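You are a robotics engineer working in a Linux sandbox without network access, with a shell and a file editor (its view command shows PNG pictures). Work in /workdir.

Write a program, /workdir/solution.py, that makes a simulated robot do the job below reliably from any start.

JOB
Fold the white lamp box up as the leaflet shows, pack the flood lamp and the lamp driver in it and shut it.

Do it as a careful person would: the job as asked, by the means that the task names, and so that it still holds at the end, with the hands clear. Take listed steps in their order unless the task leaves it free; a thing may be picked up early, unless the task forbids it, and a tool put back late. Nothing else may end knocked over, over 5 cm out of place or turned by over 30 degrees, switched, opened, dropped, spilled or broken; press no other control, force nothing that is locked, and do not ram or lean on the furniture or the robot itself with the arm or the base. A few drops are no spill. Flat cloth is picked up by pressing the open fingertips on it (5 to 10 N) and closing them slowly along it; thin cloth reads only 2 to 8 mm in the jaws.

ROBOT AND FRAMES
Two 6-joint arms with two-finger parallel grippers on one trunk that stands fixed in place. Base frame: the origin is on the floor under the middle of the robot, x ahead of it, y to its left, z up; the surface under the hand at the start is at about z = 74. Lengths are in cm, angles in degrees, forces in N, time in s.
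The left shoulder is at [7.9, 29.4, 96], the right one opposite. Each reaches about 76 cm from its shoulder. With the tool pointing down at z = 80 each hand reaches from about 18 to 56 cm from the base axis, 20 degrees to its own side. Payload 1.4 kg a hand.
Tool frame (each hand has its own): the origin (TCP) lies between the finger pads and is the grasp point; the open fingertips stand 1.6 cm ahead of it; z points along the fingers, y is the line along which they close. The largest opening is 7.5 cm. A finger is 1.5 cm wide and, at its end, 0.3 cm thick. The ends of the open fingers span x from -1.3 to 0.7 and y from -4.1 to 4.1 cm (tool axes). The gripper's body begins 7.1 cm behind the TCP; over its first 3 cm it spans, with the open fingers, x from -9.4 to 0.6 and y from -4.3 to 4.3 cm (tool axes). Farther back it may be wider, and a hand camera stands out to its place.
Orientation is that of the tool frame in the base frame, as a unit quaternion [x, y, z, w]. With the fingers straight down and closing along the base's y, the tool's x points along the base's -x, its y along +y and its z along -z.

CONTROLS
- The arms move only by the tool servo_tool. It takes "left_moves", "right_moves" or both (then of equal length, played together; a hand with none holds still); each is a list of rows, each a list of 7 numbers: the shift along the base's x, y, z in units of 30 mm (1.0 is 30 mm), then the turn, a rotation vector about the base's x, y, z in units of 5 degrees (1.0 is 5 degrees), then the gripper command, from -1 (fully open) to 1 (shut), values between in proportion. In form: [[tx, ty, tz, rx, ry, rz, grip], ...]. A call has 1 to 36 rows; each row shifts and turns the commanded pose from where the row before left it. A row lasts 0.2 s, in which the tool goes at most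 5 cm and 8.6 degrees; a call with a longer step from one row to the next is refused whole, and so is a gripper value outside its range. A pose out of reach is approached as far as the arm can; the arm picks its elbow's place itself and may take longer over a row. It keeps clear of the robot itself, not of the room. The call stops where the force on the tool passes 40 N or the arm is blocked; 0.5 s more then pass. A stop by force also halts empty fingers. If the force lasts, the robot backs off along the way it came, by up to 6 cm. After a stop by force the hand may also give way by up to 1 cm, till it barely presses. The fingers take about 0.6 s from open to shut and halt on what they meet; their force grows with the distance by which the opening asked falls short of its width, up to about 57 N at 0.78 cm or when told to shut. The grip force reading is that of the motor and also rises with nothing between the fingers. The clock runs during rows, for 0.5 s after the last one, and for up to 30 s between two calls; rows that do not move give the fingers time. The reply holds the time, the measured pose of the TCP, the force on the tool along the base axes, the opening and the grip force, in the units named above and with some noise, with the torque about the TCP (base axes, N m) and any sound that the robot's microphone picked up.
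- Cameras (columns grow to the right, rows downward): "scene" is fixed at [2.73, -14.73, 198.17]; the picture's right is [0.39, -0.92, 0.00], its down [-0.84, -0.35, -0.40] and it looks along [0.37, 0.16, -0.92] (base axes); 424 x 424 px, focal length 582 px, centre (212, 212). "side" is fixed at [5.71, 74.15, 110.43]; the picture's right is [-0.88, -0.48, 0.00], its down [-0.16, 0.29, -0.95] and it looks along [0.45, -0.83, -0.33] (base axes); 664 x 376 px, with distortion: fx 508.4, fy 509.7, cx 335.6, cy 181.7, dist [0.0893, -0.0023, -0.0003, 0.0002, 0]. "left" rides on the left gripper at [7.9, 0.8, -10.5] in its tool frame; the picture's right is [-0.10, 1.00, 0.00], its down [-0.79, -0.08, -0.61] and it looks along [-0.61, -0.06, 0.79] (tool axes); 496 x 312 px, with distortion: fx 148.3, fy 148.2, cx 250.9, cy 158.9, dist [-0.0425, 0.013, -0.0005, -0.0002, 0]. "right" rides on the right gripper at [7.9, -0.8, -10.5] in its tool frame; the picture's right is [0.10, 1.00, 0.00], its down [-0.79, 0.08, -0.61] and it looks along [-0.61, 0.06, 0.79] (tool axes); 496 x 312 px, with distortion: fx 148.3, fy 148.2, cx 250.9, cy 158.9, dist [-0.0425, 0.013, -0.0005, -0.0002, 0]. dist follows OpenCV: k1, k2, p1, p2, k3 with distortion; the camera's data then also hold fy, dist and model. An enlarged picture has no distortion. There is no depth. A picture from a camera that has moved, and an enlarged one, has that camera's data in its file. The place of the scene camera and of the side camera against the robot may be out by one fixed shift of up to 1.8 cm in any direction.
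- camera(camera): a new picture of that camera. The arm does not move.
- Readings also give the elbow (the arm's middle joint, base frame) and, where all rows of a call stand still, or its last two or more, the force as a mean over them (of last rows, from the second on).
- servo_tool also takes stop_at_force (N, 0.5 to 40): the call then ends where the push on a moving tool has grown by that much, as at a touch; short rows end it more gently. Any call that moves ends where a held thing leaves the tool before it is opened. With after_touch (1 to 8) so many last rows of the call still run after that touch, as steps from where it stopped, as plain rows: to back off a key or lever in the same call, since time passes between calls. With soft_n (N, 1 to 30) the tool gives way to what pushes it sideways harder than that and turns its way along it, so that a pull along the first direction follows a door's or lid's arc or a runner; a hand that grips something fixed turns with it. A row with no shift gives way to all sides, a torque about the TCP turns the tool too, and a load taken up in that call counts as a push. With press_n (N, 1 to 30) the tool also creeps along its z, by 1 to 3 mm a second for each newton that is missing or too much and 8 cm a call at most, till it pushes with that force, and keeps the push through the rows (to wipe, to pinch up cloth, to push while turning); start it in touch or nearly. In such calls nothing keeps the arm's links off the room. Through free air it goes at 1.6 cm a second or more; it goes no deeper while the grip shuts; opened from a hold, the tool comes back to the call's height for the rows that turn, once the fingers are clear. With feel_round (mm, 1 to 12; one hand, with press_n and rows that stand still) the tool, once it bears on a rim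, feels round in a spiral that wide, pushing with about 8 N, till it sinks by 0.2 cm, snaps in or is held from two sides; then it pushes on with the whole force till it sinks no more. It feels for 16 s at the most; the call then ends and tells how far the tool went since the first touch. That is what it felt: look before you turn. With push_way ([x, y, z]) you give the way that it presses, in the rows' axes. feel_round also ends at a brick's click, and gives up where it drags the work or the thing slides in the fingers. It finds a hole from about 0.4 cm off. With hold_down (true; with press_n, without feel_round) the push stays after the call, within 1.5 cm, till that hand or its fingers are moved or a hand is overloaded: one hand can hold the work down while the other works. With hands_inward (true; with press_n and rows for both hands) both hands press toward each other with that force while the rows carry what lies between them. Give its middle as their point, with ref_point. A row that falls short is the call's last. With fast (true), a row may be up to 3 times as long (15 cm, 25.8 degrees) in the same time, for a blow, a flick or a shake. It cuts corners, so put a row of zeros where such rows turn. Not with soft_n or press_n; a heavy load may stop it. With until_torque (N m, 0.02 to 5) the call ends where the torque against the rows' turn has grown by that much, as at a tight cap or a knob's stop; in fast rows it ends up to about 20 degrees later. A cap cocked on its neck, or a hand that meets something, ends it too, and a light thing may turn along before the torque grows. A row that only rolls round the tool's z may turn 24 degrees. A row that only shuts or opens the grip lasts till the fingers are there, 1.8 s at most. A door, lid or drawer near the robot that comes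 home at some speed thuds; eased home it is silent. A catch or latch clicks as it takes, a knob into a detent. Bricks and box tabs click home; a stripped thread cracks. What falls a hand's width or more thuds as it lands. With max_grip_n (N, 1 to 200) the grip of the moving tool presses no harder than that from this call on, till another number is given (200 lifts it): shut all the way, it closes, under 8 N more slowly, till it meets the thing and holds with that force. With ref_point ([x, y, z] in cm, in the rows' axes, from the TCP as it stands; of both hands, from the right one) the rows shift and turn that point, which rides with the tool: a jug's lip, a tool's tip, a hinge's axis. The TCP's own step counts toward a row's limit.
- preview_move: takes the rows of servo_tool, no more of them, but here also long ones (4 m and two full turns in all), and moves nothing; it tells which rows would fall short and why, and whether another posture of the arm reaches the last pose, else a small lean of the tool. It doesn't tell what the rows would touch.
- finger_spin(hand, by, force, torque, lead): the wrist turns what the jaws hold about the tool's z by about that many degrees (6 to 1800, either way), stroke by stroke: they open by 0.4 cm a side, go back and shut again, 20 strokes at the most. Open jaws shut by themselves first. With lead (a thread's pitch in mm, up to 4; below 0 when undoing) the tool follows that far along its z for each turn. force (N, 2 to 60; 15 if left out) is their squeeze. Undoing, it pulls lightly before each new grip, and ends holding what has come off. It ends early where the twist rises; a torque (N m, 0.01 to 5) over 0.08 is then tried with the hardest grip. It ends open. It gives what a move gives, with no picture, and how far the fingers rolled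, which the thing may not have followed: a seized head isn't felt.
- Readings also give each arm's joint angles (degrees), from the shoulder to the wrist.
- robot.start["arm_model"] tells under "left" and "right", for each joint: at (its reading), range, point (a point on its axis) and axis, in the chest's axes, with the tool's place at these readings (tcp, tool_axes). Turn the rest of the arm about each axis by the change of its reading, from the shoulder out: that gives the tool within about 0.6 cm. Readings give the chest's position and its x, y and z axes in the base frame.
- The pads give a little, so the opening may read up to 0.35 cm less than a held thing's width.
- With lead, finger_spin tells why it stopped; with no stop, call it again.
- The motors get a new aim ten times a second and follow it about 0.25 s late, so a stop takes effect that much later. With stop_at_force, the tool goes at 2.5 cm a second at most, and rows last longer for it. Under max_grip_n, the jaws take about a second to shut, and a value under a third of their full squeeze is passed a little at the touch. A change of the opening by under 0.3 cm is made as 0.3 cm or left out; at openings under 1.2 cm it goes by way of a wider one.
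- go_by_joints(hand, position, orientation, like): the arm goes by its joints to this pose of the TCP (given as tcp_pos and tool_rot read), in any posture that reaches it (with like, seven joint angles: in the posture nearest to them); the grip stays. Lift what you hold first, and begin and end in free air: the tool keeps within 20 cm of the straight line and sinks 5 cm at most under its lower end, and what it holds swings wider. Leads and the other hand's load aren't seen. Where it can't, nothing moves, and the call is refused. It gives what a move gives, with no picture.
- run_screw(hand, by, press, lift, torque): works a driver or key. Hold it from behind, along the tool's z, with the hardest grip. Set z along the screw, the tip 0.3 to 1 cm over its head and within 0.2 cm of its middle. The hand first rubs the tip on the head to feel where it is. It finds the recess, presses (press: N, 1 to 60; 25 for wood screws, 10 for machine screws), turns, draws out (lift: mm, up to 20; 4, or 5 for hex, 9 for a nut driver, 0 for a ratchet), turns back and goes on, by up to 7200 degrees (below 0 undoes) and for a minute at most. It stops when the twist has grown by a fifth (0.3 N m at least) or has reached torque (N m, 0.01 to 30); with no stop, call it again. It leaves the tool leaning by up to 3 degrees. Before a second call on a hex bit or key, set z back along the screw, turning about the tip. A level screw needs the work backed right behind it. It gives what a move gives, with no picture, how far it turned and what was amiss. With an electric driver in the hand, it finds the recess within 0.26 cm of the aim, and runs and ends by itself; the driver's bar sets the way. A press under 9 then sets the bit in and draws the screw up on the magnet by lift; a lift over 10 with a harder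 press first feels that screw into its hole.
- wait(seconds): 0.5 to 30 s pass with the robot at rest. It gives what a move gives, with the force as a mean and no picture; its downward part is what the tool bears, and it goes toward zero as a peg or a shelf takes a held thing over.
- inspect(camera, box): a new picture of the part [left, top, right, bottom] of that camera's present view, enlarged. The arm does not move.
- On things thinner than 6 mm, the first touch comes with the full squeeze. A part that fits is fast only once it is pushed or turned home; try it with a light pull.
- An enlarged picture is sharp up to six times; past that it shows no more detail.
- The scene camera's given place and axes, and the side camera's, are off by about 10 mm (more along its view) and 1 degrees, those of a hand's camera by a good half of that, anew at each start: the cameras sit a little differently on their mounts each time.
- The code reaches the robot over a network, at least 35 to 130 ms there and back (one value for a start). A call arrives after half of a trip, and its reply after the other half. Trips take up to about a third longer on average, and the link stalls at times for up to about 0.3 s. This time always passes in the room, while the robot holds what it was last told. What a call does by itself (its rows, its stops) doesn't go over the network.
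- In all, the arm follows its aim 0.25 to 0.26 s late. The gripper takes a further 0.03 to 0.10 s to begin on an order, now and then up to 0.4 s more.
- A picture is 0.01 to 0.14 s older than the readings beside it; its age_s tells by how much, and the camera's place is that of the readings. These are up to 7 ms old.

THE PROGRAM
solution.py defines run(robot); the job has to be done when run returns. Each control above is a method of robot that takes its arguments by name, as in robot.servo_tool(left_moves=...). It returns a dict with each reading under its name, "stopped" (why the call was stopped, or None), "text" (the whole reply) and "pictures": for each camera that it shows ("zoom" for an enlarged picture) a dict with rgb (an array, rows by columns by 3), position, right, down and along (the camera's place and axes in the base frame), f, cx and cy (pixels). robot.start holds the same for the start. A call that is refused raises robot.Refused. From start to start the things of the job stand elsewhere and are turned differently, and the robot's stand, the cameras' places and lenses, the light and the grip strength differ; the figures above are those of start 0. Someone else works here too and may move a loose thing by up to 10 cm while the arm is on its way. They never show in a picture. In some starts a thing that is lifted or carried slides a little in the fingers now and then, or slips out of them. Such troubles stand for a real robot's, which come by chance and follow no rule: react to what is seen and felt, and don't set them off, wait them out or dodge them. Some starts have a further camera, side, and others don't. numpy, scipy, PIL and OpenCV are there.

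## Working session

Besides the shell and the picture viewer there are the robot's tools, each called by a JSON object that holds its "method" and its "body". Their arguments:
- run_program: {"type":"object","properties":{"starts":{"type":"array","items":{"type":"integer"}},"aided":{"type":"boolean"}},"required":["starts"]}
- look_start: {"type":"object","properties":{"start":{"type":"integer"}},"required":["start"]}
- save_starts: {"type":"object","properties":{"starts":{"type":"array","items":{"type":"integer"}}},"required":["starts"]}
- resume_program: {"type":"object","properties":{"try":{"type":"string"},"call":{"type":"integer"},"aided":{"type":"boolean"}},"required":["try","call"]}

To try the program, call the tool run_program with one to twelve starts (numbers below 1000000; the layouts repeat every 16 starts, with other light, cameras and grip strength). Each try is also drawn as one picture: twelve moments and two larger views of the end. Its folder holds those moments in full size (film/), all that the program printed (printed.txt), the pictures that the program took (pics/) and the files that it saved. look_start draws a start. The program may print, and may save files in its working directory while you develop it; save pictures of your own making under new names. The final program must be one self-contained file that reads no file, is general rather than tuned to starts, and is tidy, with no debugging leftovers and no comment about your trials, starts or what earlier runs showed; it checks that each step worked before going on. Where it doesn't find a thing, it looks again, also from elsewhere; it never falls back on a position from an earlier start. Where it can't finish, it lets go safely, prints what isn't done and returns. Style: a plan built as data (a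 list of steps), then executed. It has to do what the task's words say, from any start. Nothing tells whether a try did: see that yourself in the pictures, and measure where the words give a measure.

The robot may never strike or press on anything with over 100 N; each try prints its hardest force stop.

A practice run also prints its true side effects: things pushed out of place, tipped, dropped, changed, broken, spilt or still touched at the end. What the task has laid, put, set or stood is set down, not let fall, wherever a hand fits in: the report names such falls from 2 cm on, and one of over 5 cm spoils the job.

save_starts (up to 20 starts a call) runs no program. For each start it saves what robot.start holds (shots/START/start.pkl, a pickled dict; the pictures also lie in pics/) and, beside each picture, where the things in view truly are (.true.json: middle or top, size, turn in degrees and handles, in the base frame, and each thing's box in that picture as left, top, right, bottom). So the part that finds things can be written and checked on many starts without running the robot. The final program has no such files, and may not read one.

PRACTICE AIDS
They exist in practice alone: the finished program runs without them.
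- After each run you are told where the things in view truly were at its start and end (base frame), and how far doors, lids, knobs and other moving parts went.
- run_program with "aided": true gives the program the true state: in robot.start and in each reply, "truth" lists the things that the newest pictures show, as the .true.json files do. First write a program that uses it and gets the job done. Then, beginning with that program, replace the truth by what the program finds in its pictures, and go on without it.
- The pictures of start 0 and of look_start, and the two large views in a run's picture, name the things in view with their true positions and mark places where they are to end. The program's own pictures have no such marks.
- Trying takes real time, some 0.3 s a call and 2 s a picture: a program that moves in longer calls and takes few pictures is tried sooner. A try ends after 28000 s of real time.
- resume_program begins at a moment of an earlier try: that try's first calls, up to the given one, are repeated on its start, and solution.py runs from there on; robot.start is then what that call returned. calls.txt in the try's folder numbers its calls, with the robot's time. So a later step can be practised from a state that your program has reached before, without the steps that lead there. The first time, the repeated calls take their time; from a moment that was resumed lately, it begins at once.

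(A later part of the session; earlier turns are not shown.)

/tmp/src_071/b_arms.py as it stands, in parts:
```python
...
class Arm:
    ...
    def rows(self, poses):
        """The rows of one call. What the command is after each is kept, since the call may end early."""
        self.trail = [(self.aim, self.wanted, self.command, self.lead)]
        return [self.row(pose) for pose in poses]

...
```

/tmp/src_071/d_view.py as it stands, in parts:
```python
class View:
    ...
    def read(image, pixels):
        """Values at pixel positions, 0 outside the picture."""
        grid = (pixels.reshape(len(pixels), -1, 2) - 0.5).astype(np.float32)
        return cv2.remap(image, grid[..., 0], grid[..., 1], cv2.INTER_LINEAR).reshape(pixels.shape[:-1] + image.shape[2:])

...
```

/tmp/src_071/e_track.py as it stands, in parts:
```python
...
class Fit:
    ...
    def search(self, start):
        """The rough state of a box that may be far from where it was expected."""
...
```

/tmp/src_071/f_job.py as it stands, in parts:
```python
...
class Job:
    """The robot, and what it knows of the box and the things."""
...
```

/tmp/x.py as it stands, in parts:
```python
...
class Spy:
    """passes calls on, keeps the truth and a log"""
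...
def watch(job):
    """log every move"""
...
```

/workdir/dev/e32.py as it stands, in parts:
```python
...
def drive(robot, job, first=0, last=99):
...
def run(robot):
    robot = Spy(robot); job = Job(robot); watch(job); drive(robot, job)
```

```bash
cd /workdir; cat src/c_model.py; ls dev; cat dev/build.py; for e in e32 e34 e35 e36; do echo "=== $e"; cat $(ls dev/$e* exp/$e* 2>/dev/null); done
```

```text
CARD = 0.2
HALF_WIDTH, HALF_LENGTH, HEIGHT = 5.1, 8.58, 6.19
EAR_HINGE, WING_HINGE, LID_DEPTH = 8.35, 7.75, 9.93


def mirrored(points, sx=1, sy=1):
    return [(sx * x, sy * y) for x, y in points]


def symmetric(half):
    return half + mirrored(half[::-1], sy=-1)


def cut_pattern():
    """The flat blank: for each panel its parent, a point on its crease, its outward way and its outline."""
    ear = [(5.3, 8.35), (5.3, 12.5), (5.7, 12.93), (9.6, 12.93), (11.05, 10.45), (11.15, 8.35)]
    wing = [(11.5, 7.75), (11.8, 9.2), (12.6, 10.5), (14.1, 12.1), (15.8, 12.98), (19.05, 12.98), (20.9, 7.75)]
    corner = [(24.55 + 2.3 * sin(a), 5.03 + 2.3 * cos(a)) for a in (0, 30, 60, 90)]
    notch = [(-11.27, 1.05), (-10.53, 0.74), (-10.22, 0.0)]
    panels = {
        'floor': (None, None, None, symmetric([(-5.1, 8.58), (5.1, 8.58)])),
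        'back': ('floor', (5.1, 0), (1, 0), symmetric([(5.1, 8.35), (11.3, 8.35)])),
        'front': ('floor', (-5.1, 0), (-1, 0), symmetric([(-5.1, 8.35), (-11.27, 8.35)] + notch)),
        'lid': ('back', (11.3, 0), (1, 0), symmetric([(11.3, 7.75), (21.23, 7.75)])),
        'tuck': ('lid', (21.23, 0), (1, 0), symmetric([(21.23, 7.33)] + corner))}
    for side, name in NAME.items():
        for part, parent, crease, outline in (
                ('front ear', 'front', 8.35, mirrored(ear, sx=-1)),
                ('back ear', 'back', 8.35, ear),
                ('wing', 'lid', 7.75, wing),
                ('outer', 'floor', 8.58, [(5.2, 8.58), (5.2, 14.77), (-5.2, 14.77), (-5.2, 8.58)]),
                ('top', name + ' outer', 14.77, [(4.9, 14.77), (4.9, 15.26), (-4.9, 15.26), (-4.9, 14.77)]),
                ('inner', name + ' top', 15.26, [(4.9, 15.26), (4.65, 21.15), (-4.65, 21.15), (-4.9, 15.26)])):
            panels[f'{name} {part}'] = (parent, (0, side * crease), (0, side), mirrored(outline, sy=side))
    return panels


PANELS = cut_pattern()


def folded(angles):
    """For each panel, the turn and the shift that take it from the flat blank to its place in the box frame."""
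    places = {'floor': (np.eye(3), np.zeros(3))}
    for name, (parent, point, way, _) in list(PANELS.items())[1:]:
        point, fold = vec(*point, CARD / 2), turn(way[1] * angles[name], -way[0] * angles[name])
        axes, shift = places[parent]
        places[name] = axes @ fold, axes @ (point - fold @ point) + shift
    return places


def on_panel(angles, name, point):
    """Where a point given in the flat blank has got to."""
    axes, shift = folded(angles)[name]
    return np.asarray(point, float) @ axes.T + shift


def rim(name, spacing):
    """Points along a panel's outline in the flat blank, with the outward direction at each."""
    outline = np.array(PANELS[name][3], float)
    sense = np.sign(cv2.contourArea(outline.astype(np.float32), True))
    points, ways = [], []
    for a, b in zip(outline, np.roll(outline, -1, axis=0)):
        length = np.linalg.norm(b - a)
        count = int(round(length / spacing))
        points += [(*(a + (b - a) * (k + 0.5) / count), CARD / 2) for k in range(count)]
        ways += [(sense * (b[1] - a[1]) / max(length, 1e-6), sense * (a[0] - b[0]) / max(length, 1e-6), 0)] * count
    return np.reshape(points, (-1, 3)), np.reshape(ways, (-1, 3))


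def on_blank(points, margin=0.0):
    """Which of these points of the box frame lie on the flat blank, or within margin of it."""
    outlines = [np.float32(panel[3]) for panel in PANELS.values()]
    return np.array([max(cv2.pointPolygonTest(o, (float(p[0]), float(p[1])), True) for o in outlines) >= -margin for p in points])


def blank_outline():
    points, ways = map(np.vstack, zip(*(rim(name, 0.35) for name in PANELS)))
    free = ~on_blank(points + 0.6 * ways, 0.4)
    return points[free], ways[free]


OUTLINE, OUTWARD = blank_outline()
MIDDLE = np.array([5.0, 0.0, 0.0])


base.py
build.py
clr.py
cp.py
ctl.py
e1.py
e10.py
e11.py
e12.py
e13.py
e14.py
e15.py
e16.py
e17.py
e18.py
e19.py
e2.py
e20.py
e21.py
e22.py
e23.py
e24.py
e25.py
e26.py
e27.py
e28.py
e29.py
e3.py
e30.py
e31.py
e32.py
e32a.py
e33.py
e34.py
e35.py
e36.py
e4.py
e5.py
e6.py
e7.py
e8.py
e9.py
ev.py
h.py
kin.py
lg.py
mont.py
pnp.py
rep.py
replay.py
rp.py
steps.py
sub.py
sv.py
tk.py
tk_algo.py
tools.py
top.py
ts.py
vw.py
"""python dev/build.py [experiment] : solution.py = src parts (+ dev tools + experiment)"""
import sys, glob
parts = sorted(glob.glob('/workdir/src/*.py'))
if len(sys.argv) > 1: parts = [p for p in parts if 'zz_' not in p] + ['/workdir/dev/tools.py', f'/workdir/dev/{sys.argv[1]}.py']
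open('/workdir/solution.py', 'w').write('\n\n\n'.join(open(p).read().strip('\n') for p in parts) + '\n')
compile(open('/workdir/solution.py').read(), 'solution.py', 'exec')
=== e32
import traceback
_see, _agrees = Job.see, Fit.agrees
def agrees(fit):
    ok = _agrees(fit); fit.quality = fit.shares(); QUAL.append(f'{fit.quality[0]:.3f}/{fit.quality[1]:.2f}' + ('' if ok else '!'))
    for p in fit.pictures: keep(p.view, NAME[p.view.side] + str(len(QUAL)), JOB)
    return ok
Fit.agrees = agrees
def logged_see(job, *a, **k):
    r = job.robot; QUAL.clear(); true = r.box()
    if true and not hasattr(job, 'gauge'): job.gauge = Frame(*job.box.to_base(true.from_base(BASE.origin))[:2], job.box.yaw - true.yaw)
    try: _see(job, *a, **k)
    finally:
        true = r.box()
        if true:
            t = job.gauge.moved(true.x, true.y, true.yaw); A = r.angles(); d = {n: job.angles[n] - A[n] for n in A}
            for s in NAME.values():
                if s + ' top' in d and s + ' inner' in d: d[s + ' inner'] += d.pop(s + ' top')
            r.say('SAW', fr(job.box), f'err {job.box.x - t.x:.1f} {job.box.y - t.y:.1f} {wrap(job.box.yaw - t.yaw):.1f}', *[f'{short(n)}{v:+.0f}' for n, v in d.items() if abs(v) > 4.5], *QUAL); r.say('SEE', r.state())
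        else: r.say('SAW', fr(job.box), *[f'{short(n)}:{v:.0f}' for n, v in job.angles.items() if abs(v) > 4.5], *QUAL)
Job.see = logged_see; QUAL = []
def drive(robot, job, first=0, last=99):
    global JOB; JOB = job
    plan = make_plan(); titles = [s.title for s in plan]
    def logged(step, k):
        def action(job):
            robot.say('DO', k, step.title); robot.step = k; sabotage(job, k, step); step.action(job)
        return step._replace(action=action, needs=tuple(logged(n, k) for n in step.needs))
    for k, step in list(enumerate(plan))[first:last]:
        try:
            carry_out(job, logged(step, k))
        except Trouble as t:
            robot.say('FAILED', k, step.title, t, robot.state()); checkpoint(job, 'failed'); return
        except Exception:
            robot.say('CRASH', traceback.format_exc()); return
        if k == 0: robot.say('blank', fr(job.box), 'true', fr(robot.box()), 'edge', job.table.edge, 'goal', fr(job.goal), len(job.eyes.sightings), {short(n): (fr(i.frame), robot.T.get(n, {}).get('centre')) for n, i in job.items.items()})
        if k >= 2 and robot.n != getattr(robot, 'last_cp', None): checkpoint(job, f'after {k}'); robot.last_cp = robot.n
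    robot.say('ALL DONE', robot.state())
def sabotage(job, k, step): pass
def run(robot):
    robot = Spy(robot); job = Job(robot); watch(job); drive(robot, job)
def run(robot):
    robot = Spy(robot); job = Job(robot); watch(job); job.box = Frame(40.3, 0, 0); job.see = lambda *a: None
    job.angles.update(front=90, back=90, tuck=64)
    shut_lid(job)
=== e34
exec(open('/workdir/dev/e32.py').read())
def fresh(robot, path, n=None):
    global JOB
    start = robot.start; robot, job = restore(robot, path); job.usual = getattr(job, 'usual', ()); JOB = job
    ahead = job.table.bare | (job.table.grid[..., 0] < job.table.edge + 20) | (np.abs(job.table.grid[..., 1]) > 40)
    job.table.room_ahead = cv2.distanceTransform(np.uint8(ahead), cv2.DIST_L2, 5)
    if n:
        robot.n = n; job.hold = None
        for a in job.arms.values(): a.note(start); a.aim = a.pose(); a.rest()
    return robot, job
def run(robot):
    if START == 140: robot, job = fresh(robot, '054_start140/cp_56'); drive(robot, job, 1, 4)
    if START == 108: robot, job = fresh(robot, '054_start108/cp_150'); drive(robot, job, 2, 4)
    if START == 127:
        robot, job = fresh(robot, '054_start127/cp_304', 320); job.box = Frame(37.9, 5.8, 16.3); job.see(); drive(robot, job, 32)
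    if START == 104: robot, job = fresh(robot, '054_start104/cp_300'); job.see({'tuck': 65}, from_here=False); drive(robot, job, 30)
=== e35
exec(open('/workdir/dev/e34.py').read())
def run(robot):
    if START == 300: robot, job = fresh(robot, '060_start300/cp_322'); robot.say('DO direct'); shut_lid(job); drive(robot, job, 32)
    if START == 205:
        robot, job = fresh(robot, '060_start205/cp_133', 186); job.box = Frame(40, -0.5, -2)
        job.go({LEFT: [(-0.7, 3.9, 5, -85, -14, 26), (-1.7, 5.6, 13, -85, -14, 26), BESIDE_BOX]}, step=3)
        job.angles.update({'right outer': 49, 'right top': 52, 'right inner': 40})
        job.see(side_angles(RIGHT, outer=90, top=90, inner=90)); drive(robot, job, 18, 20)
=== e36
def run(robot):
    robot = Spy(robot); arms = Arms(robot)
    r = robot.camera(camera='scene'); box = robot.box()
    print(robot.state())
    for s, a in arms.items(): print(NAME[s], box.from_base(a.pose().tip), a.force, a.gap)
    for cam in ('scene', 'side'):
        try: v = View(robot.camera(camera=cam)['pictures'][cam])
        except Exception as e: continue
        c = v.project(box.to_base([0, 0, 4])); h, w = v.light.shape; size = 110
        x, y = int(np.clip(c[0] - size, 0, w - 2 * size)), int(np.clip(c[1] - size * .75, 0, h - size * 1.5))
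        robot.inspect(camera=cam, box=[x, y, x + 2 * size, y + int(size * 1.5)])
    robot.camera(camera='right')
```

```bash
cd /workdir; python - <<'E'
import cv2, numpy as np
ns=['183_left','184_right','190_left','191_right','198_left','199_right','206_left','207_right','210_left','211_right']
ims=[]
for n in ns:
    im=cv2.imread(f'runs/072_start239/pics/{n}.png'); im=cv2.resize(im,None,fx=1.5,fy=1.5,interpolation=cv2.INTER_CUBIC)
    cv2.putText(im,n,(5,25),0,0.8,(0,255,255),2); ims.append(im)
cv2.imwrite('pics/m.png',np.vstack([np.hstack(ims[i:i+2]) for i in (2,4,6)]))
E
cat dev/tools.py | head -120; grep -n "crease the top" -A4 runs/070_start21[2-7]/printed.txt | cut -c1-260 | head -60
```

```text
import os, pickle, re, time
np.set_printoptions(precision=1, suppress=True, linewidth=220)
START = int(re.findall(r'start(\d+)', os.getcwd())[-1]) if 'start' in os.getcwd() else 0
def short(n): return ''.join(w[0] for w in n.split()) if ' ' in n else n
TRUE = {'front wall': 'front', 'back wall': 'back', 'lid': 'lid', 'tuck flap': 'tuck'}
for _n in NAME.values(): TRUE.update({f'{_n} {a}': f'{_n} {b}' for a, b in (('front ear',) * 2, ('back ear',) * 2, ('lid wing', 'wing'), ('outer wall', 'outer'), ('wall top', 'top'), ('inner wall', 'inner'))})
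class Spy:
    """passes calls on, keeps the truth and a log"""
    def __init__(s, robot):
        s.r, s.start, s.Refused, s.T, s.log, s.n = robot, robot.start, robot.Refused, {}, open('log.txt', 'w'), 0; s.note(robot.start); s.clock = 0; s.last_cp = None
    def note(s, r):
        t = r.get('truth') or []
        for x in (t['things'] if isinstance(t, dict) else t): s.T[x['name']] = x
        s.clock = r.get('clock', getattr(s, 'clock', 0))
    def __getattr__(s, name):
        def call(**k):
            r = getattr(s.r, name)(**k); s.note(r); s.n += 1
            odd = [l for l in r['text'].split('\n') if l and not l.startswith(('left_', 'right_', 'chest', 'clock', 'stops so far', 'truth')) and 'joints allow' not in l]
            if name in ('servo_tool', 'wait') and (odd or r['stopped']): s.say('  TEXT', (' | '.join(odd) or r['stopped'])[:230])
            return r
        return call
    def say(s, *a): print(f'{s.n}:{s.clock:.0f}s', *a, file=s.log, flush=True)
    def box(s):
        b = s.T.get('white lamp box'); return b and Frame(*b['centre'][:2], wrap(b['yaw'] + 90))
    def angles(s): return {v: s.T['white lamp box ' + k]['now'] for k, v in TRUE.items() if 'white lamp box ' + k in s.T}
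    def state(s):
        b = s.box(); return '' if not b else f"box {b.x:.1f} {b.y:.1f} {b.yaw:.0f} t{s.T['white lamp box']['tilt']} " + ' '.join(f'{short(k)}={v:.0f}' for k, v in s.angles().items() if abs(v) > .9)
def tab(robot, name='right'):
    a = robot.angles(); o, t, i = (a[f'{name} {k}'] for k in ('outer', 'top', 'inner')); d = lambda a: vec(cos(a), sin(a))
    p = vec(8.584, .1) + 6.183 * d(o) + .492 * d(o + t) + 6.237 * d(o + t + i); robot.say(f'   tab {p[0]:.2f} {p[1]:.2f}', o, t, i)
def fr(f): return 'None' if f is None else f'({f.x:.1f},{f.y:.1f},{f.yaw:.1f})'
def watch(job):
    """log every move"""
    move = job.arms.move
    def logged(ways, **k):
        ok = move(ways, **k); F = job.box or BASE
        with open('joints.pkl', 'ab') as f:
            for s in ways: a = job.arms[s]; pickle.dump((job.robot.n, s, a.wanted, a.lead, a.joints, a.aim.push, a.force, ok, a.gap), f)
        job.robot.say(' ', *[f"{NAME[s][0]}{F.from_base(job.arms[s].pose().tip)}e{job.arms[s].pose().tip - job.arms[s].aim.tip}F{job.arms[s].force.round().astype(int)}" for s in ways], job.robot.state()); return ok
    job.arms.move = logged
def keep(view, tag, job):
    d = {k: v for k, v in vars(view).items() if k in ('place', 'axes', 'focal', 'centre', 'lens', 'side', 'joints')}
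    pickle.dump(dict(view=d, rgb=view.rgb.astype(np.uint8), clear=view.clear.astype(np.uint8), truth=dict(job.robot.T), box=job.box and (job.box.x, job.box.y, job.box.yaw), angles=dict(getattr(job, 'angles', {})), step=getattr(job.robot, 'step', 0) if 'step' in vars(job.robot) else -1, arms={s: (a.joints, a.errors, a.gap) for s, a in job.arms.items()}, gauge=(job.gauge.x, job.gauge.y, job.gauge.yaw) if hasattr(job, 'gauge') else None), open(f'v_{job.robot.n:03d}_{tag}.pkl', 'wb'))
def prepare(robot):
    robot = Spy(robot); job = Job(robot); watch(job); job.survey(); say = robot.say
    say('blank', fr(job.box), 'true', fr(robot.box()), 'edge', job.table.edge, len(job.eyes.sightings), {short(n): (fr(i.frame), robot.T.get(n, {}).get('centre')) for n, i in job.items.items()})
    goal = job.blank_goal(); say('goal', fr(goal)); job.park(goal); say('parked', [robot.T.get(n, {}).get('centre') for n in SIZE])
    job.place_blank(goal); say('blank', fr(job.box), 'true', fr(robot.box()), len(job.eyes.sightings)); checkpoint(job, 'placed'); return robot, job

class _P(pickle.Pickler):
    def persistent_id(s, o):
        if isinstance(o, Spy): return 'robot'
        if isinstance(o, type) and globals().get(o.__name__) is o and o.__module__ == __name__: return o.__name__
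        if isinstance(o, View) or type(o).__name__ == 'function' and o.__name__ == 'logged': return 'none'
def checkpoint(job, tag=''):
    with open(f'cp_{job.robot.n}.pkl', 'wb') as f:
        reading, job.arms.reading = job.arms.reading, None; _P(f).dump((job, job.robot.n, job.robot.T)); job.arms.reading = reading
    job.robot.say('CP', tag, job.robot.state())
def restore(robot, path):
    robot = Spy(robot)
    class U(pickle.Unpickler):
        def persistent_load(s, k): return robot if k == 'robot' else None if k == 'none' else globals()[k]
    job, robot.n, T = U(open('/workdir/runs/' + path + '.pkl', 'rb')).load(); robot.T = {**T, **robot.T}; vars(job.arms).pop('move', None); watch(job); return robot, job
PICS = False
def true_see(job, *a, **k):
    """stands in for the tracker"""
    r = job.robot
    job.box, job.angles = r.box() or job.box, {**getattr(job, 'angles', {}), **r.angles()}
    if PICS:
        for side in NAME: keep(job.eyes.look(side), NAME[side], job)
    r.say('SEE', r.state())
Job.true_see = true_see
def snap(job, tag='', cam='scene', size=130):
    v = View(job.robot.start['pictures'][cam] if cam in job.robot.start['pictures'] else job.robot.camera(camera=cam)['pictures'][cam]); c = v.project(job.box.to_base([0, 0, 4])); h, w = v.light.shape
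    x, y = int(np.clip(c[0] - size, 0, w - 2 * size)), int(np.clip(c[1] - size * .75, 0, h - size * 1.5))
    n = job.robot.n; im = job.robot.r.inspect(camera=cam, box=[x, y, x + 2 * size, y + int(size * 1.5)])['pictures']['zoom']['rgb']; job.robot.n += 1
    cv2.imwrite(f's_{n:03d}_{tag}.png', np.asarray(im)[..., ::-1])
class slow:
    """with slow(job): every pose is a call of its own"""
    def __init__(s, job, cam=None, size=130): s.job, s.cam, s.size = job, cam, size
    def __enter__(s):
        s.move = move = s.job.arms.move
        def each(ways, **k):
            for n in range(max(map(len, ways.values()))):
                ok = move({side: [w[min(n, len(w) - 1)]] for side, w in ways.items()}, **k)
                if s.cam: snap(s.job, '', s.cam, s.size)
            return ok
        s.job.arms.move = each
    def __exit__(s, *a): s.job.arms.move = s.move
```

View /workdir/pics/m.png

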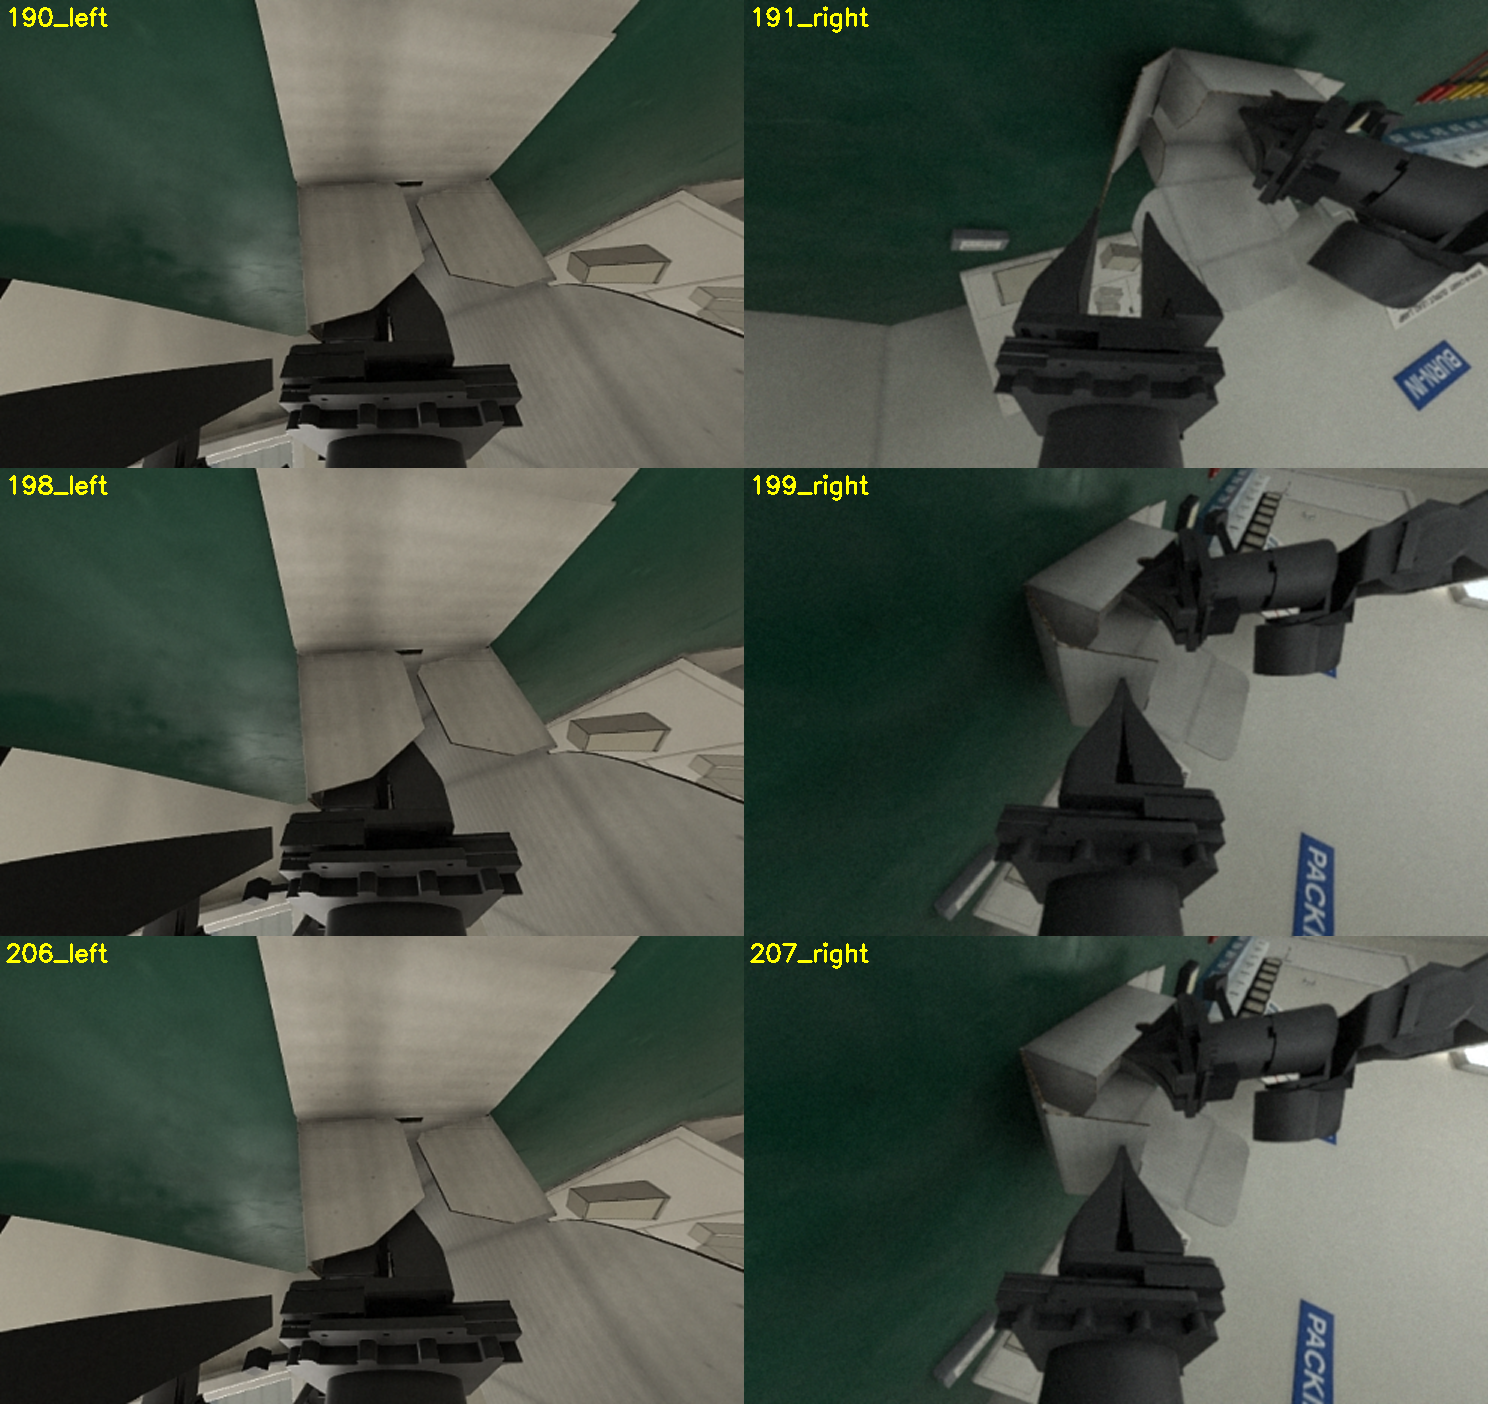

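```bash
cd /workdir; python dev/build.py e36; grep -h -A12 "DO 17\|DO 24" runs/070_start212/log.txt | cut -c1-250 | head -40
```

```text
156:325s DO 17 crease the top of the right side wall
157:330s   r[ -2.2 -15.5   3.8]e[-0.5  0.1 -0.5]F[1 0 1] box 40.5 0.1 -5 t0 front=82 back=82 tuck=3 lfe=92 lbe=90 rfe=97 rbe=86 ro=41 rt=1 ri=19
158:333s   r[-1.3 -6.5  7.7]e[0.4 0.1 0.7]F[-1 -1  2] box 40.5 0.1 -5 t0 front=82 back=82 tuck=3 lfe=92 lbe=90 rfe=110 rbe=110 ro=93 rt=14 ri=58
159:336s   r[-2.  -6.1  5.8]e[-0.2  0.6 -0.3]F[ 3  0 20] box 40.5 0.1 -5 t0 front=82 back=81 tuck=3 lfe=92 lbe=90 rfe=114 rbe=108 ro=93 rt=72 ri=30
161:342s   r[ -1.9 -11.    8.7]e[-0.2  0.1 -0.3]F[ 0  0 -2] box 40.5 0.1 -5 t0 front=82 back=81 tuck=3 lfe=92 lbe=90 rfe=95 rbe=86 ro=52 rt=41 ri=44
163:342s SAW (39.8,0.5,-4.3) err -0.1 0.1 -0.1 0.000/0.82
163:342s SEE box 40.5 0.1 -5 t0 front=82 back=81 tuck=3 lfe=92 lbe=90 rfe=95 rbe=86 ro=52 rt=41 ri=44
163:342s CP after 17 box 40.5 0.1 -5 t0 front=82 back=81 tuck=3 lfe=92 lbe=90 rfe=95 rbe=86 ro=52 rt=41 ri=44
163:342s DO 18 roll the right side wall over the ears
164:348s   r[ -2.2 -14.6   7.4]e[-0.5  0.1 -0.2]F[0 0 0] box 40.5 0.1 -5 t0 front=82 back=81 tuck=3 lfe=92 lbe=90 rfe=95 rbe=86 ro=52 rt=41 ri=44
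165:350s   r[-1.6 -7.5  5.1]e[0.1 0.1 0.1]F[-2 -3  2] box 40.5 0.1 -5 t0 front=82 back=81 tuck=3 lfe=92 lbe=90 rfe=95 rbe=89 ro=86 rt=41 ri=44
166:354s   r[-1.6 -7.9  2.8]e[ 0.2  0.1 -0. ]F[ 0 -1  0] box 40.5 0.1 -5 t0 front=82 back=81 tuck=3 lfe=92 lbe=90 rfe=93 rbe=93 ro=91 rt=73 ri=96
167:355s   r[-1.5 -8.4  3. ]e[ 0.2 -0.  -0. ]F[ 1  0 -2] box 40.5 0.1 -5 t0 front=82 back=82 tuck=3 lfe=92 lbe=90 rfe=90 rbe=90 ro=90 rt=70 ri=110
--
221:461s DO 24 crease the top of the left side wall
223:467s   l[-2.1 15.5  3.7]e[-0.4  0.  -0.6]F[ 0  0 -1] box 39.8 0.4 0 t0 front=88 back=88 tuck=3 lfe=92 lbe=90 lo=38 lt=1 li=20 rfe=89 rbe=89 ro=90 rt=90 ri=90
224:470s   l[-1.4  6.6  7.7]e[ 0.3 -0.   0.7]F[0 1 2] box 39.8 0.4 0 t0 front=88 back=88 tuck=3 lfe=92 lbe=90 lo=90 lt=13 li=57 rfe=89 rbe=89 ro=90 rt=90 ri=90
225:473s   l[-1.9  6.2  5.4]e[-0.2 -0.4 -0.7]F[ 4 -2 19] box 39.8 0.4 0 t0 front=88 back=88 tuck=3 lfe=90 lbe=89 lo=89 lt=100 li=36 rfe=89 rbe=89 ro=90 rt=90 ri=90
227:479s   l[-1.7 10.9  8.9]e[-0.  -0.1 -0.1]F[ 1  0 -2] box 39.8 0.4 0 t0 front=88 back=88 tuck=3 lfe=89 lbe=89 lo=50 lt=58 li=43 rfe=89 rbe=89 ro=90 rt=90 ri=90
229:479s SAW (38.7,0.5,-0.3) err -0.5 -0.2 -1.0 0.002/0.76
229:479s SEE box 39.8 0.4 0 t0 front=88 back=88 tuck=3 lfe=89 lbe=89 lo=50 lt=58 li=43 rfe=89 rbe=89 ro=90 rt=90 ri=90
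229:479s CP after 24 box 39.8 0.4 0 t0 front=88 back=88 tuck=3 lfe=89 lbe=89 lo=50 lt=58 li=43 rfe=89 rbe=89 ro=90 rt=90 ri=90
229:479s DO 25 roll the left side wall over the ears
230:483s   l[-2.  14.6  7.5]e[-0.3 -0.  -0.2]F[ 0 -1 -1] box 39.8 0.4 0 t0 front=88 back=88 tuck=3 lfe=89 lbe=89 lo=50 lt=58 li=43 rfe=89 rbe=89 ro=90 rt=90 ri=90
231:485s   l[-1.6  7.6  5.1]e[0.1 0.  0.1]F[-1  0  1] box 39.8 0.4 0 t0 front=88 back=88 tuck=3 lfe=89 lbe=89 lo=79 lt=58 li=43 rfe=89 rbe=89 ro=90 rt=90 ri=90
232:489s   l[-1.5  7.7  3. ]e[ 0.2 -0.3  0.2]F[-1  1  1] box 39.8 0.4 0 t0 front=88 back=88 tuck=3 lfe=89 lbe=89 lo=89 lt=92 li=75 rfe=89 rbe=89 ro=90 rt=90 ri=90
233:490s   TEXT stopped in row 3 (left hand): the held thing left the tool; the commanded pose is now the measured one
```

{"method": "resume_program", "body": {"try": "072_start239", "call": 161, "aided": true}}

```text
start 239: the program ran to its end; ended at 355 s after 6 calls; force stops 0; side effects: sales box is still touched; sales box right inner is still touched; picture: runs/073_start239/film.png
truly, at the start (base frame, cm): white lamp box middle [36.9, -1.8, 74.1], turned -116.0 degrees; flood lamp middle [42.6, 28.4, 75.2], turned -130.0 degrees; white lamp box inside top [37.3, -1.9, 74.2], turned -116.0 degrees; lamp driver middle [55.9, -32.1, 74.9], turned -120.0 degrees; white lamp box front wall middle [29.6, 1.9, 74.1], turned to 0.0 degrees (shut 90.0, open 0.0); white lamp box left front ear middle [34.5, 11.3, 74.1], turned to -0.0 degrees (shut 90.0, open 0.0); white lamp box right front ear middle [25.0, -7.7, 74.1], turned to -0.0 degrees (shut 90.0, open 0.0); white lamp box left outer wall middle [42.2, 8.7, 74.1], turned to -0.0 degrees (shut 90.0, open 0.0); white lamp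 box left wall top middle [43.6, 11.7, 74.1], turned to -0.0 degrees (shut 90.0, open 0.0); white lamp box right outer wall middle [31.7, -12.2, 74.1], turned to -0.0 degrees (shut 90.0, open 0.0); white lamp box left inner wall middle [45.1, 14.6, 74.1], turned to -0.0 degrees (shut 90.0, open 0.0); white lamp box back wall middle [44.3, -5.4, 74.1], turned to -0.0 degrees (shut 90.0, open 0.0); white lamp box right wall top middle [30.2, -15.2, 74.1], turned to -0.0 degrees (shut 90.0, open 0.0); white lamp box left back ear middle [48.8, 4.1, 74.1], turned to 0.0 degrees (shut 90.0, open 0.0); white lamp box right inner wall middle [28.8, -18.1, 74.1], turned to -0.0 degrees (shut 90.0, open 0.0); white lamp box right back ear middle [39.4, -14.8, 74.1], turned to 0.0 degrees (shut 90.0, open 0.0)
truly, at the end (base frame, cm): white lamp box middle [37.9, -0.8, 74.1], turned -95.0 degrees; flood lamp middle [40.3, 32.9, 75.2], turned -89.0 degrees; white lamp box inside top [38.3, -0.9, 74.2], turned -95.0 degrees; lamp driver middle [55.9, -32.1, 74.9], turned -120.0 degrees; white lamp box right wall top middle [37.2, -9.3, 80.5], turned to 14.6 degrees (shut 90.0, open 0.0); white lamp box right inner wall middle [37.5, -6.4, 79.9], turned to 91.6 degrees (shut 90.0, open 0.0); white lamp box right front ear middle [34.4, -8.8, 77.0], turned to 94.0 degrees (shut 90.0, open 0.0); white lamp box left front ear middle [35.7, 7.8, 77.0], turned to 87.7 degrees (shut 90.0, open 0.0); white lamp box right outer wall middle [37.2, -9.4, 77.2], turned to 90.2 degrees (shut 90.0, open 0.0); white lamp box left back ear middle [41.8, 6.9, 77.3], turned to 97.3 degrees (shut 90.0, open 0.0); white lamp box front wall middle [32.8, -0.4, 77.2], turned to 90.0 degrees (shut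 90.0, open 0.0); white lamp box right back ear middle [40.5, -9.4, 77.3], turned to 89.7 degrees (shut 90.0, open 0.0); white lamp box left outer wall middle [38.8, 10.8, 74.1], turned to 0.6 degrees (shut 90.0, open 0.0); white lamp box back wall middle [43.4, -1.3, 77.2], turned to 82.7 degrees (shut 90.0, open 0.0); white lamp box right lid wing middle [43.7, -11.4, 85.3], turned to -0.4 degrees (shut 90.0, open 0.0); white lamp box left wall top middle [39.1, 14.1, 74.2], turned to 0.1 degrees (shut 90.0, open 0.0)
truly, parts that move: white lamp box front wall turns from 90 (shut) to 0 (open) degrees: 0 at the start, 0 to 151.5 on the way, 90 at the end; white lamp box left front ear turns from 90 (shut) to 0 (open) degrees: -0 at the start, -25 to 157.2 on the way, 87.7 at the end; white lamp box right front ear turns from 90 (shut) to 0 (open) degrees: -0 at the start, -25 to 167.5 on the way, 94 at the end; white lamp box left outer wall turns from 90 (shut) to 0 (open) degrees: -0 at the start, -0 to 0.7 on the way, 0.6 at the end; white lamp box left wall top turns from 90 (shut) to 0 (open) degrees: -0 at the start, -0 to 0.3 on the way, 0.1 at the end; white lamp box right outer wall turns from 90 (shut) to 0 (open) degrees: -0 at the start, -0.1 to 90.5 on the way, 90.2 at the end; white lamp box left inner wall turns from 90 (shut) to 0 (open) degrees: -0 at the start, -0 to -0 on the way, -0 at the end; white lamp box back wall turns from 90 (shut) to 0 (open) degrees: -0 at the start, -0 to 152.7 on the way, 82.7 at the end
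box 37.9 -0.8 -5 t0 front=90 back=83 lfe=88 lbe=97 rfe=94 rbe=90 ro=90 rt=15 ri=92
left [-0.5  4.4  0. ] [-0.4 -0.1 15.5] 0.0
right [-1.9 -6.5  5.2] [ 1.   0.2 19.5] 0.0
```

```bash
cd /workdir; cat > /tmp/iron.py <<'E'
import glob,re,sys
for f in sorted(sum((glob.glob(f'runs/{r}_start*/log.txt') for r in sys.argv[1:]),[])):
    L=open(f).read().split('\n')
    for i,l in enumerate(L):
        m=re.search(r'DO \d+ crease the top of the (\w+)',l)
        if not m: continue
        s=m.group(1)[0]; rows=[]
        for l2 in L[i+1:]:
            if ' DO ' in l2: break
            mm=re.search(rf'\s{s}\[(.*?)\]e\[(.*?)\]F\[(.*?)\]',l2)
            if mm:
                g=lambda k:(re.search(rf'\b{s}{k}=(-?\d+)',l2) or [0,0])[1]
                rows.append((mm.group(1),mm.group(3),g('o'),g('t'),g('i')))
        if len(rows)>=3:
            a,b,c=rows[-3:]
            print(f[5:17],s,f'pre t{a[3]} i{a[4]} | press [{" ".join(b[0].split())}] F[{" ".join(b[1].split())}] o{b[2]} t{b[3]} i{b[4]} | after t{c[3]} i{c[4]}')
E
python /tmp/iron.py 070 060 05[4-8] | awk '{print}' > /tmp/iron.txt; wc -l /tmp/iron.txt; sed 's/.*after t//' /tmp/iron.txt | awk '{print int($1/10)*10}' | sort -n | uniq -c; awk '{split($(NF-1),a,"t"); if (a[2]+0<38) print}' /tmp/iron.txt | head -30; echo; head -12 /tmp/iron.txt; sed -n '/^class Arm/,/^class Arms/p' src/b_arms.py | head -120
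```

```text
55 /tmp/iron.txt
      1 0
      5 40
     49 50
060_start204 r pre t1 i56 | press [-2. -6.1 5.5] F[3 0 19] o92 t1 i27 | after t1 i45

054_start104 r pre t14 i57 | press [-1.9 -6.3 5.4] F[1 1 19] o88 t94 i39 | after t55 i45
054_start104 l pre t11 i54 | press [-1.9 6.4 5.] F[2 0 18] o89 t100 i44 | after t58 i46
054_start124 r pre t15 i56 | press [-2. -6. 5.5] F[3 -1 20] o90 t74 i48 | after t46 i44
054_start124 l pre t11 i54 | press [-2.2 6.3 5.1] F[4 -1 18] o89 t100 i38 | after t58 i44
054_start127 r pre t13 i46 | press [-2.2 -6.3 5.3] F[1 1 20] o89 t90 i45 | after t53 i45
054_start127 l pre t12 i57 | press [-2.1 6.3 5.2] F[3 0 18] o88 t93 i37 | after t54 i46
054_start129 r pre t12 i55 | press [-1.8 -6.5 5.6] F[1 1 19] o90 t22 i86 | after t48 i48
054_start129 l pre t11 i52 | press [-2. 6.3 4.9] F[2 -1 19] o89 t100 i42 | after t58 i44
054_start130 r pre t16 i54 | press [-1.9 -6.3 5.4] F[2 0 20] o90 t94 i44 | after t56 i44
054_start130 l pre t11 i56 | press [-2.2 6.3 5.1] F[-1 0 21] o90 t100 i45 | after t58 i44
054_start132 r pre t14 i59 | press [-2. -6.2 5.4] F[3 0 19] o89 t98 i40 | after t57 i45
054_start132 l pre t11 i58 | press [-2.2 6.2 5.1] F[4 -1 20] o89 t100 i45 | after t58 i45
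class Arm:
    """One soft arm. It turns a wanted pose into a command that allows for joint errors, friction and load."""

    def __init__(self, side, reading):
        self.side, self.name = side, NAME[side]
        self.errors, self.trail = np.zeros(6), []
        self.note(reading)
        self.aim = self.pose()
        self.rest()
        self.unsure = False

    def note(self, reading):
        self.place = vec(*reading[self.name + '_tcp_pos'])
        self.axes = Rotation.from_quat(reading[self.name + '_tool_rot']).as_matrix()
        self.joints = inverse(self.side, self.place, self.axes)[0]
        self.gap, self.force = reading[self.name + '_finger_gap'], vec(*reading[self.name + '_wrist_force'])

    def pose(self):
        place, axes = forward(self.side, self.joints + self.errors)[:2]
        return Pose(place + axes @ TIP, axes, self.gap)

    def rest(self):
        """After a stop the robot's command is about the measured pose."""
        self.aim = self.pose()._replace(gap=self.aim.gap)
        self.command, self.wanted, self.lead, self.unsure = (self.place, self.axes), self.joints, np.zeros(6), True

    def correct(self, errors):
        """Takes over new joint errors, without moving."""
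        place, axes = forward(self.side, self.joints_for(self.aim)[0] + errors)[:2]
        self.errors, self.aim = errors, self.aim._replace(tip=place + axes @ TIP, axes=axes)

    def joints_for(self, pose):
        joints, margin = inverse(self.side, pose.tip - pose.axes @ TIP, pose.axes)
        return joints - self.errors, margin

    def allows(self, pose):
        """Whether the arm reaches this pose with its wrist and its camera clear of the trunk and of its own upper arm."""
        joints, margin = self.joints_for(pose)
        place, axes, points, _ = forward(self.side, joints + self.give(joints, pose.push))
        camera, upper_arm = place + axes @ CAMERA_END, np.linspace(points[0], points[2], 8)
        return margin > 4 and points[4, 0] > 22.5 and (camera[0] > 18.5 or camera[2] > 89.5) \
            and np.linalg.norm(upper_arm - camera, axis=1).min() > 8

    def give(self, joints, push):
        """How far the joints give way when the fingertips push with this force."""
        place, axes, points, ways = forward(self.side, joints)
        return np.degrees(np.cross(ways, place + axes @ TIP - points) @ push / 100 / STIFFNESS)

    def weight(self, joints):
        """How far the joints would give way to the arm's own weight."""
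        place, axes, points, ways = forward(self.side, joints)
        masses = ((points[1:3].mean(axis=0), 1.3, 2), (points[2:4].mean(axis=0), 0.9, 3), (points[4], 0.7, 4), (place + axes @ vec(-3, 0, -9), 0.9, 6))
        torques = sum(np.cross(ways, middle - points)[:, 2] * -9.81 * mass * (np.arange(6) < joints_before) for middle, mass, joints_before in masses)
        return np.degrees(torques / 100 / STIFFNESS)

    def rows(self, poses):
        """The rows of one call. What the command is after each is kept, since the call may end early."""
        self.trail = [(self.aim, self.wanted, self.command, self.lead)]
        return [self.row(pose) for pose in poses]

    def back_to(self, number, far=0.0, angle=0.0):
        """The call has ended with this row, which may have fallen short by some way and angle."""
        self.aim, self.wanted, (place, axes), self.lead = self.trail[number]
        place_before, axes_before = self.trail[number - 1][2]
        shift, rotation = (part * size / (np.linalg.norm(part) + 1e-6)
                           for part, size in ((place_before - place, far), (turn_of(axes_before @ axes.T), angle)))
        self.command, self.unsure = (place + shift, turn(*rotation) @ axes), self.unsure or far + angle > 0

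    def row(self, pose):
        joints = self.joints_for(pose)[0]
        give, weight = self.give(joints, pose.push), self.weight(joints)
        wanted, friction = joints + give - SAG * weight, FRICTION + LOAD_FRICTION * np.abs(weight - give)
        self.lead = np.clip(self.lead + 5 * (wanted - self.wanted), -friction, friction)
        place, axes = forward(self.side, wanted + self.lead)[:2]
        shift, rotation = place - self.command[0], turn_of(axes @ self.command[1].T)
        self.aim, self.wanted, self.command = pose, wanted, (place, axes)
        self.trail.append((pose, wanted, self.command, self.lead))
        return [float(v) for v in (*shift / 3, *rotation / 5, np.clip(1 - 2 * pose.gap / WIDEST, -1, 1))]


class Arms(dict):
```

```bash
cd /workdir; grep -A40 "DO 17" runs/060_start204/log.txt | cut -c1-200 | sed 's/front=.*rbe=[0-9]* //' | head -50; ls runs/060_start204/cp_* runs/054_start129/cp_*| tr '\n' ' '; grep "CP after 16\|CP after 23" runs/060_start204/log.txt runs/054_start129/log.txt | cut -c1-80; grep -A30 "^def iron" runs/060_start204/solution.py | head -22
```

```text
175:332s DO 17 crease the top of the right side wall
177:338s   r[ -2.2 -15.5   3.8]e[-0.5  0.1 -0.5]F[ 0 -1  0] box 40.6 -0.8 -5 t0 ro=42 rt=1 ri=16
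178:341s   r[-1.4 -6.5  7.8]e[0.3 0.  0.8]F[-1 -2  2] box 40.6 -0.8 -5 t0 ro=91 rt=1 ri=56
179:344s   r[-2.  -6.1  5.5]e[-0.3  0.5 -0.6]F[ 3  0 19] box 40.6 -0.8 -5 t0 ro=92 rt=1 ri=27
181:350s   r[ -1.7 -10.8   8.9]e[-0.   0.2 -0.1]F[ 0  0 -1] box 40.6 -0.8 -5 t0 ro=52 rt=1 ri=45
183:350s SAW (39.6,-0.6,-4.5) err -0.3 0.3 0.9 0.000/0.86
183:350s SEE box 40.6 -0.8 -5 t0 ro=52 rt=44 ri=45
183:350s DO 18 roll the right side wall over the ears
184:355s   r[-1.4 -7.6  5.4]e[ 0.3 -0.   0.4]F[ 0 -2  2] box 40.6 -0.8 -5 t0 ro=88 rt=44 ri=45
185:360s   r[-1.6 -8.1  3. ]e[ 0.1 -0.1  0.2]F[ 0 -1  0] box 40.6 -0.8 -5 t0 ro=90 rt=74 ri=95
186:361s   r[-1.5 -8.6  3.1]e[ 0.2 -0.2  0.1]F[ 2  1 -1] box 40.6 -0.8 -5 t0 ro=90 rt=72 ri=108
187:362s   r[-1.5 -8.5  3.1]e[ 0.2 -0.2  0.1]F[2 1 0] box 40.6 -0.8 -5 t0 ro=90 rt=71 ri=109
188:364s   r[-1.9 -8.6  2.8]e[-0.2 -0.3 -0.2]F[ 1  1 16] box 40.6 -0.8 -5 t0 ro=90 rt=71 ri=109
189:365s   r[-2.1 -8.7  2.6]e[-0.5 -0.3 -0.4]F[ 2  1 19] box 40.6 -0.8 -5 t0 ro=90 rt=71 ri=109
190:367s   r[-2.2 -8.8  2.5]e[-0.6 -0.4 -0.5]F[ 2  2 21] box 40.6 -0.8 -5 t0 ro=90 rt=71 ri=109
192:371s   r[-1.4 -8.4  3. ]e[ 0.3 -0.1  0.2]F[ 0  1 -1] box 40.6 -0.8 -5 t0 ro=89 rt=64 ri=96
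193:374s   r[ -3.1 -21.8  14. ]e[-0.1 -0.3 -0. ]F[1 1 0] box 40.6 -0.8 -5 t0 ro=89 rt=44 ri=96
195:374s SAW (39.7,-0.6,-4.4) err -0.3 0.3 0.9 rfe+5 ro-36 ri-35 0.000/0.83
195:374s SEE box 40.6 -0.8 -5 t0 ro=89 rt=44 ri=96
195:374s DO 18 roll the right side wall over the ears
196:380s   r[-1.6 -7.6  5.2]e[ 0.1 -0.   0.2]F[ 0 -1  1] box 40.6 -0.8 -5 t0 ro=88 rt=44 ri=64
197:384s   r[-1.6 -8.   2.9]e[ 0.1 -0.1  0.1]F[-1 -2  0] box 40.6 -0.8 -5 t0 ro=89 rt=67 ri=100
198:385s   r[-1.5 -8.5  3. ]e[ 0.2 -0.2 -0. ]F[ 3  3 -2] box 40.6 -0.8 -5 t0 ro=90 rt=71 ri=109
199:386s   r[-1.5 -8.5  3. ]e[ 0.2 -0.2 -0. ]F[2 1 0] box 40.6 -0.8 -5 t0 ro=90 rt=71 ri=110
200:388s   r[-1.9 -8.6  2.7]e[-0.2 -0.3 -0.3]F[ 1  1 14] box 40.6 -0.8 -5 t0 ro=90 rt=71 ri=110
201:390s   r[-1.9 -8.7  2.6]e[-0.3 -0.3 -0.4]F[ 1  1 16] box 40.6 -0.8 -5 t0 ro=90 rt=71 ri=110
202:391s   r[-2.2 -8.8  2.4]e[-0.6 -0.4 -0.6]F[ 3  1 21] box 40.6 -0.8 -5 t0 ro=90 rt=71 ri=109
204:395s   r[-1.3 -8.3  2.9]e[0.4 0.  0.1]F[ 1  0 -1] box 40.6 -0.8 -5 t0 ro=89 rt=64 ri=96
205:398s   r[ -3.3 -21.7  13.8]e[-0.3 -0.1 -0.2]F[1 1 0] box 40.6 -0.8 -5 t0 ro=89 rt=44 ri=96
207:398s SAW (39.7,-0.6,-4.5) err -0.2 0.3 0.9 ro-36 ri-33 0.000/0.84
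207:398s SEE box 40.6 -0.8 -5 t0 ro=89 rt=44 ri=96
207:398s DO 18 roll the right side wall over the ears
208:404s   r[-1.2 -7.6  5.3]e[ 0.5 -0.1  0.3]F[ 0 -1  2] box 40.6 -0.8 -5 t0 ro=87 rt=44 ri=65
209:408s   r[-1.6 -8.1  2.8]e[ 0.1 -0.2  0. ]F[-1 -2  1] box 40.6 -0.8 -5 t0 ro=89 rt=67 ri=101
210:410s   r[-1.5 -8.5  3.1]e[ 0.1 -0.2  0.1]F[ 2  1 -1] box 40.6 -0.8 -5 t0 ro=90 rt=69 ri=110
211:412s   r[-1.5 -8.6  3.1]e[ 0.1 -0.2  0.1]F[2 2 0] box 40.6 -0.8 -5 t0 ro=90 rt=70 ri=110
212:414s   r[-1.9 -8.7  2.7]e[-0.2 -0.3 -0.3]F[ 0  1 13] box 40.6 -0.8 -5 t0 ro=90 rt=70 ri=110
213:415s   r[-2.  -8.7  2.7]e[-0.3 -0.3 -0.3]F[ 2  0 16] box 40.6 -0.8 -5 t0 ro=90 rt=70 ri=110
214:416s   r[-2.3 -8.9  2.5]e[-0.6 -0.5 -0.5]F[ 2  1 21] box 40.6 -0.8 -5 t0 ro=90 rt=71 ri=110
216:420s   r[-1.3 -8.3  2.9]e[0.4 0.  0.1]F[ 1 -1 -1] box 40.6 -0.8 -5 t0 ro=89 rt=64 ri=96
217:423s   r[ -2.9 -21.6  13.8]e[ 0.1 -0.1 -0.2]F[1 1 0] box 40.6 -0.8 -5 t0 ro=89 rt=44 ri=96
runs/054_start129/cp_119.pkl runs/054_start129/cp_174.pkl runs/054_start129/cp_212.pkl runs/054_start129/cp_253.pkl runs/054_start129/cp_283.pkl runs/054_start129/cp_40.pkl runs/054_start129/cp_88.pkl runs/060_start204/cp_113.pkl runs/060_start204/cp_144.pkl runs/060_start204/cp_285.pkl runs/060_start204/cp_64.pkl def iron(job, side, way_in, push, press):
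    """The shut fingers, lying across the upright side wall, press its narrow top flat."""
    pressing = (6.6, 6.1, 0, 65, push, press)
    lean = lean_for(job, side, pressing)
    for stages, step in way_in + [([(6.6, 6.4, 0, 65, push / 3, 3), pressing], 0.5)]:
        job.go(jaws(job, side, stages, lean), step=step)
    job.arms.call('wait', seconds=4)
    job.go(jaws(job, side, ((6.6, 6.1, 0, 65, 1, 2), (7.6, 7.6, 0, 65), (11, 9, 0, 65)), lean), step=1.5)


def crease_top(job, side):
    """Takes the row of side panels upright by the inner wall, and creases the top."""
    pin_floor(job, -side, CLEAR_OF_WALLS)
    arc = [(HALF_LENGTH + radius * cos(angle), radius * sin(angle), 0, 65) for angle, radius in ((45, 8.1), (60, 8.2), (75, 8.3), (90, 8.5))]
    iron(job, side, [([(22, 10, 0, 45), (20, 5.5, 0, 60), (15.5, 4.3, 0, 64)], 3.5), (arc + [(6.9, 8.2, 0, 65), (6.6, 7, 0, 65)], 1.2)], 6, 21)
    job.see(side_angles(side, outer=49, top=52, inner=40))


def note_lock(job, side):
    if job.arms.clicks:
        job.locked.add(side)
        job.angles.update({name: 90.0 for name in ('front', 'back', f'{NAME[side]} front ear', f'{NAME[side]} back ear')})
```

```bash
cd /workdir; cat > dev/e37.py <<'E'
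E
python - <<'E'
s=open('/workdir/dev/e32.py').read()
s=s[:s.index('def run(robot):')]+'''def run(robot):
    robot = Spy(robot); job = Job(robot); watch(job); drive(robot, job, 0, 18)
'''
open('/workdir/dev/e37.py','w').write(s)
E
python dev/build.py e37
python - <<'E'
import glob,re
for f in sorted(glob.glob('/workdir/runs/0[567][0-9]_start*/log.txt')):
    if int(f.split('/')[3][:3])<54: continue
    L=open(f).read().split('\n'); on=None
    for i,l in enumerate(L):
        m=re.search(r'DO \d+ crease the top of the (\w)',l)
        if m: on=m.group(1); continue
        if ' DO ' in l: on=None
        if on and 'SAW' in l:
            e=re.search(rf'\b{on}i([+-]\d+)',l); t=re.search(rf'\b{on}t=(\d+) {on}i=(\d+)',L[i+1])
            if t: print(int(t[1])+int(t[2])+(int(e[1]) if e else 0),end=' ')
E
```

```text
100 104 90 102 16 98 100 96 102 100 102 102 103 16 85 97 99 97 100 102 98 100 97 101 89 96 97 98 98 98 99 95 100 91 95 97 85 101 98 103 100 103 101 100 99 103 81 104 98 98 91 103 98 102 96 100 94 103 96 102 
```

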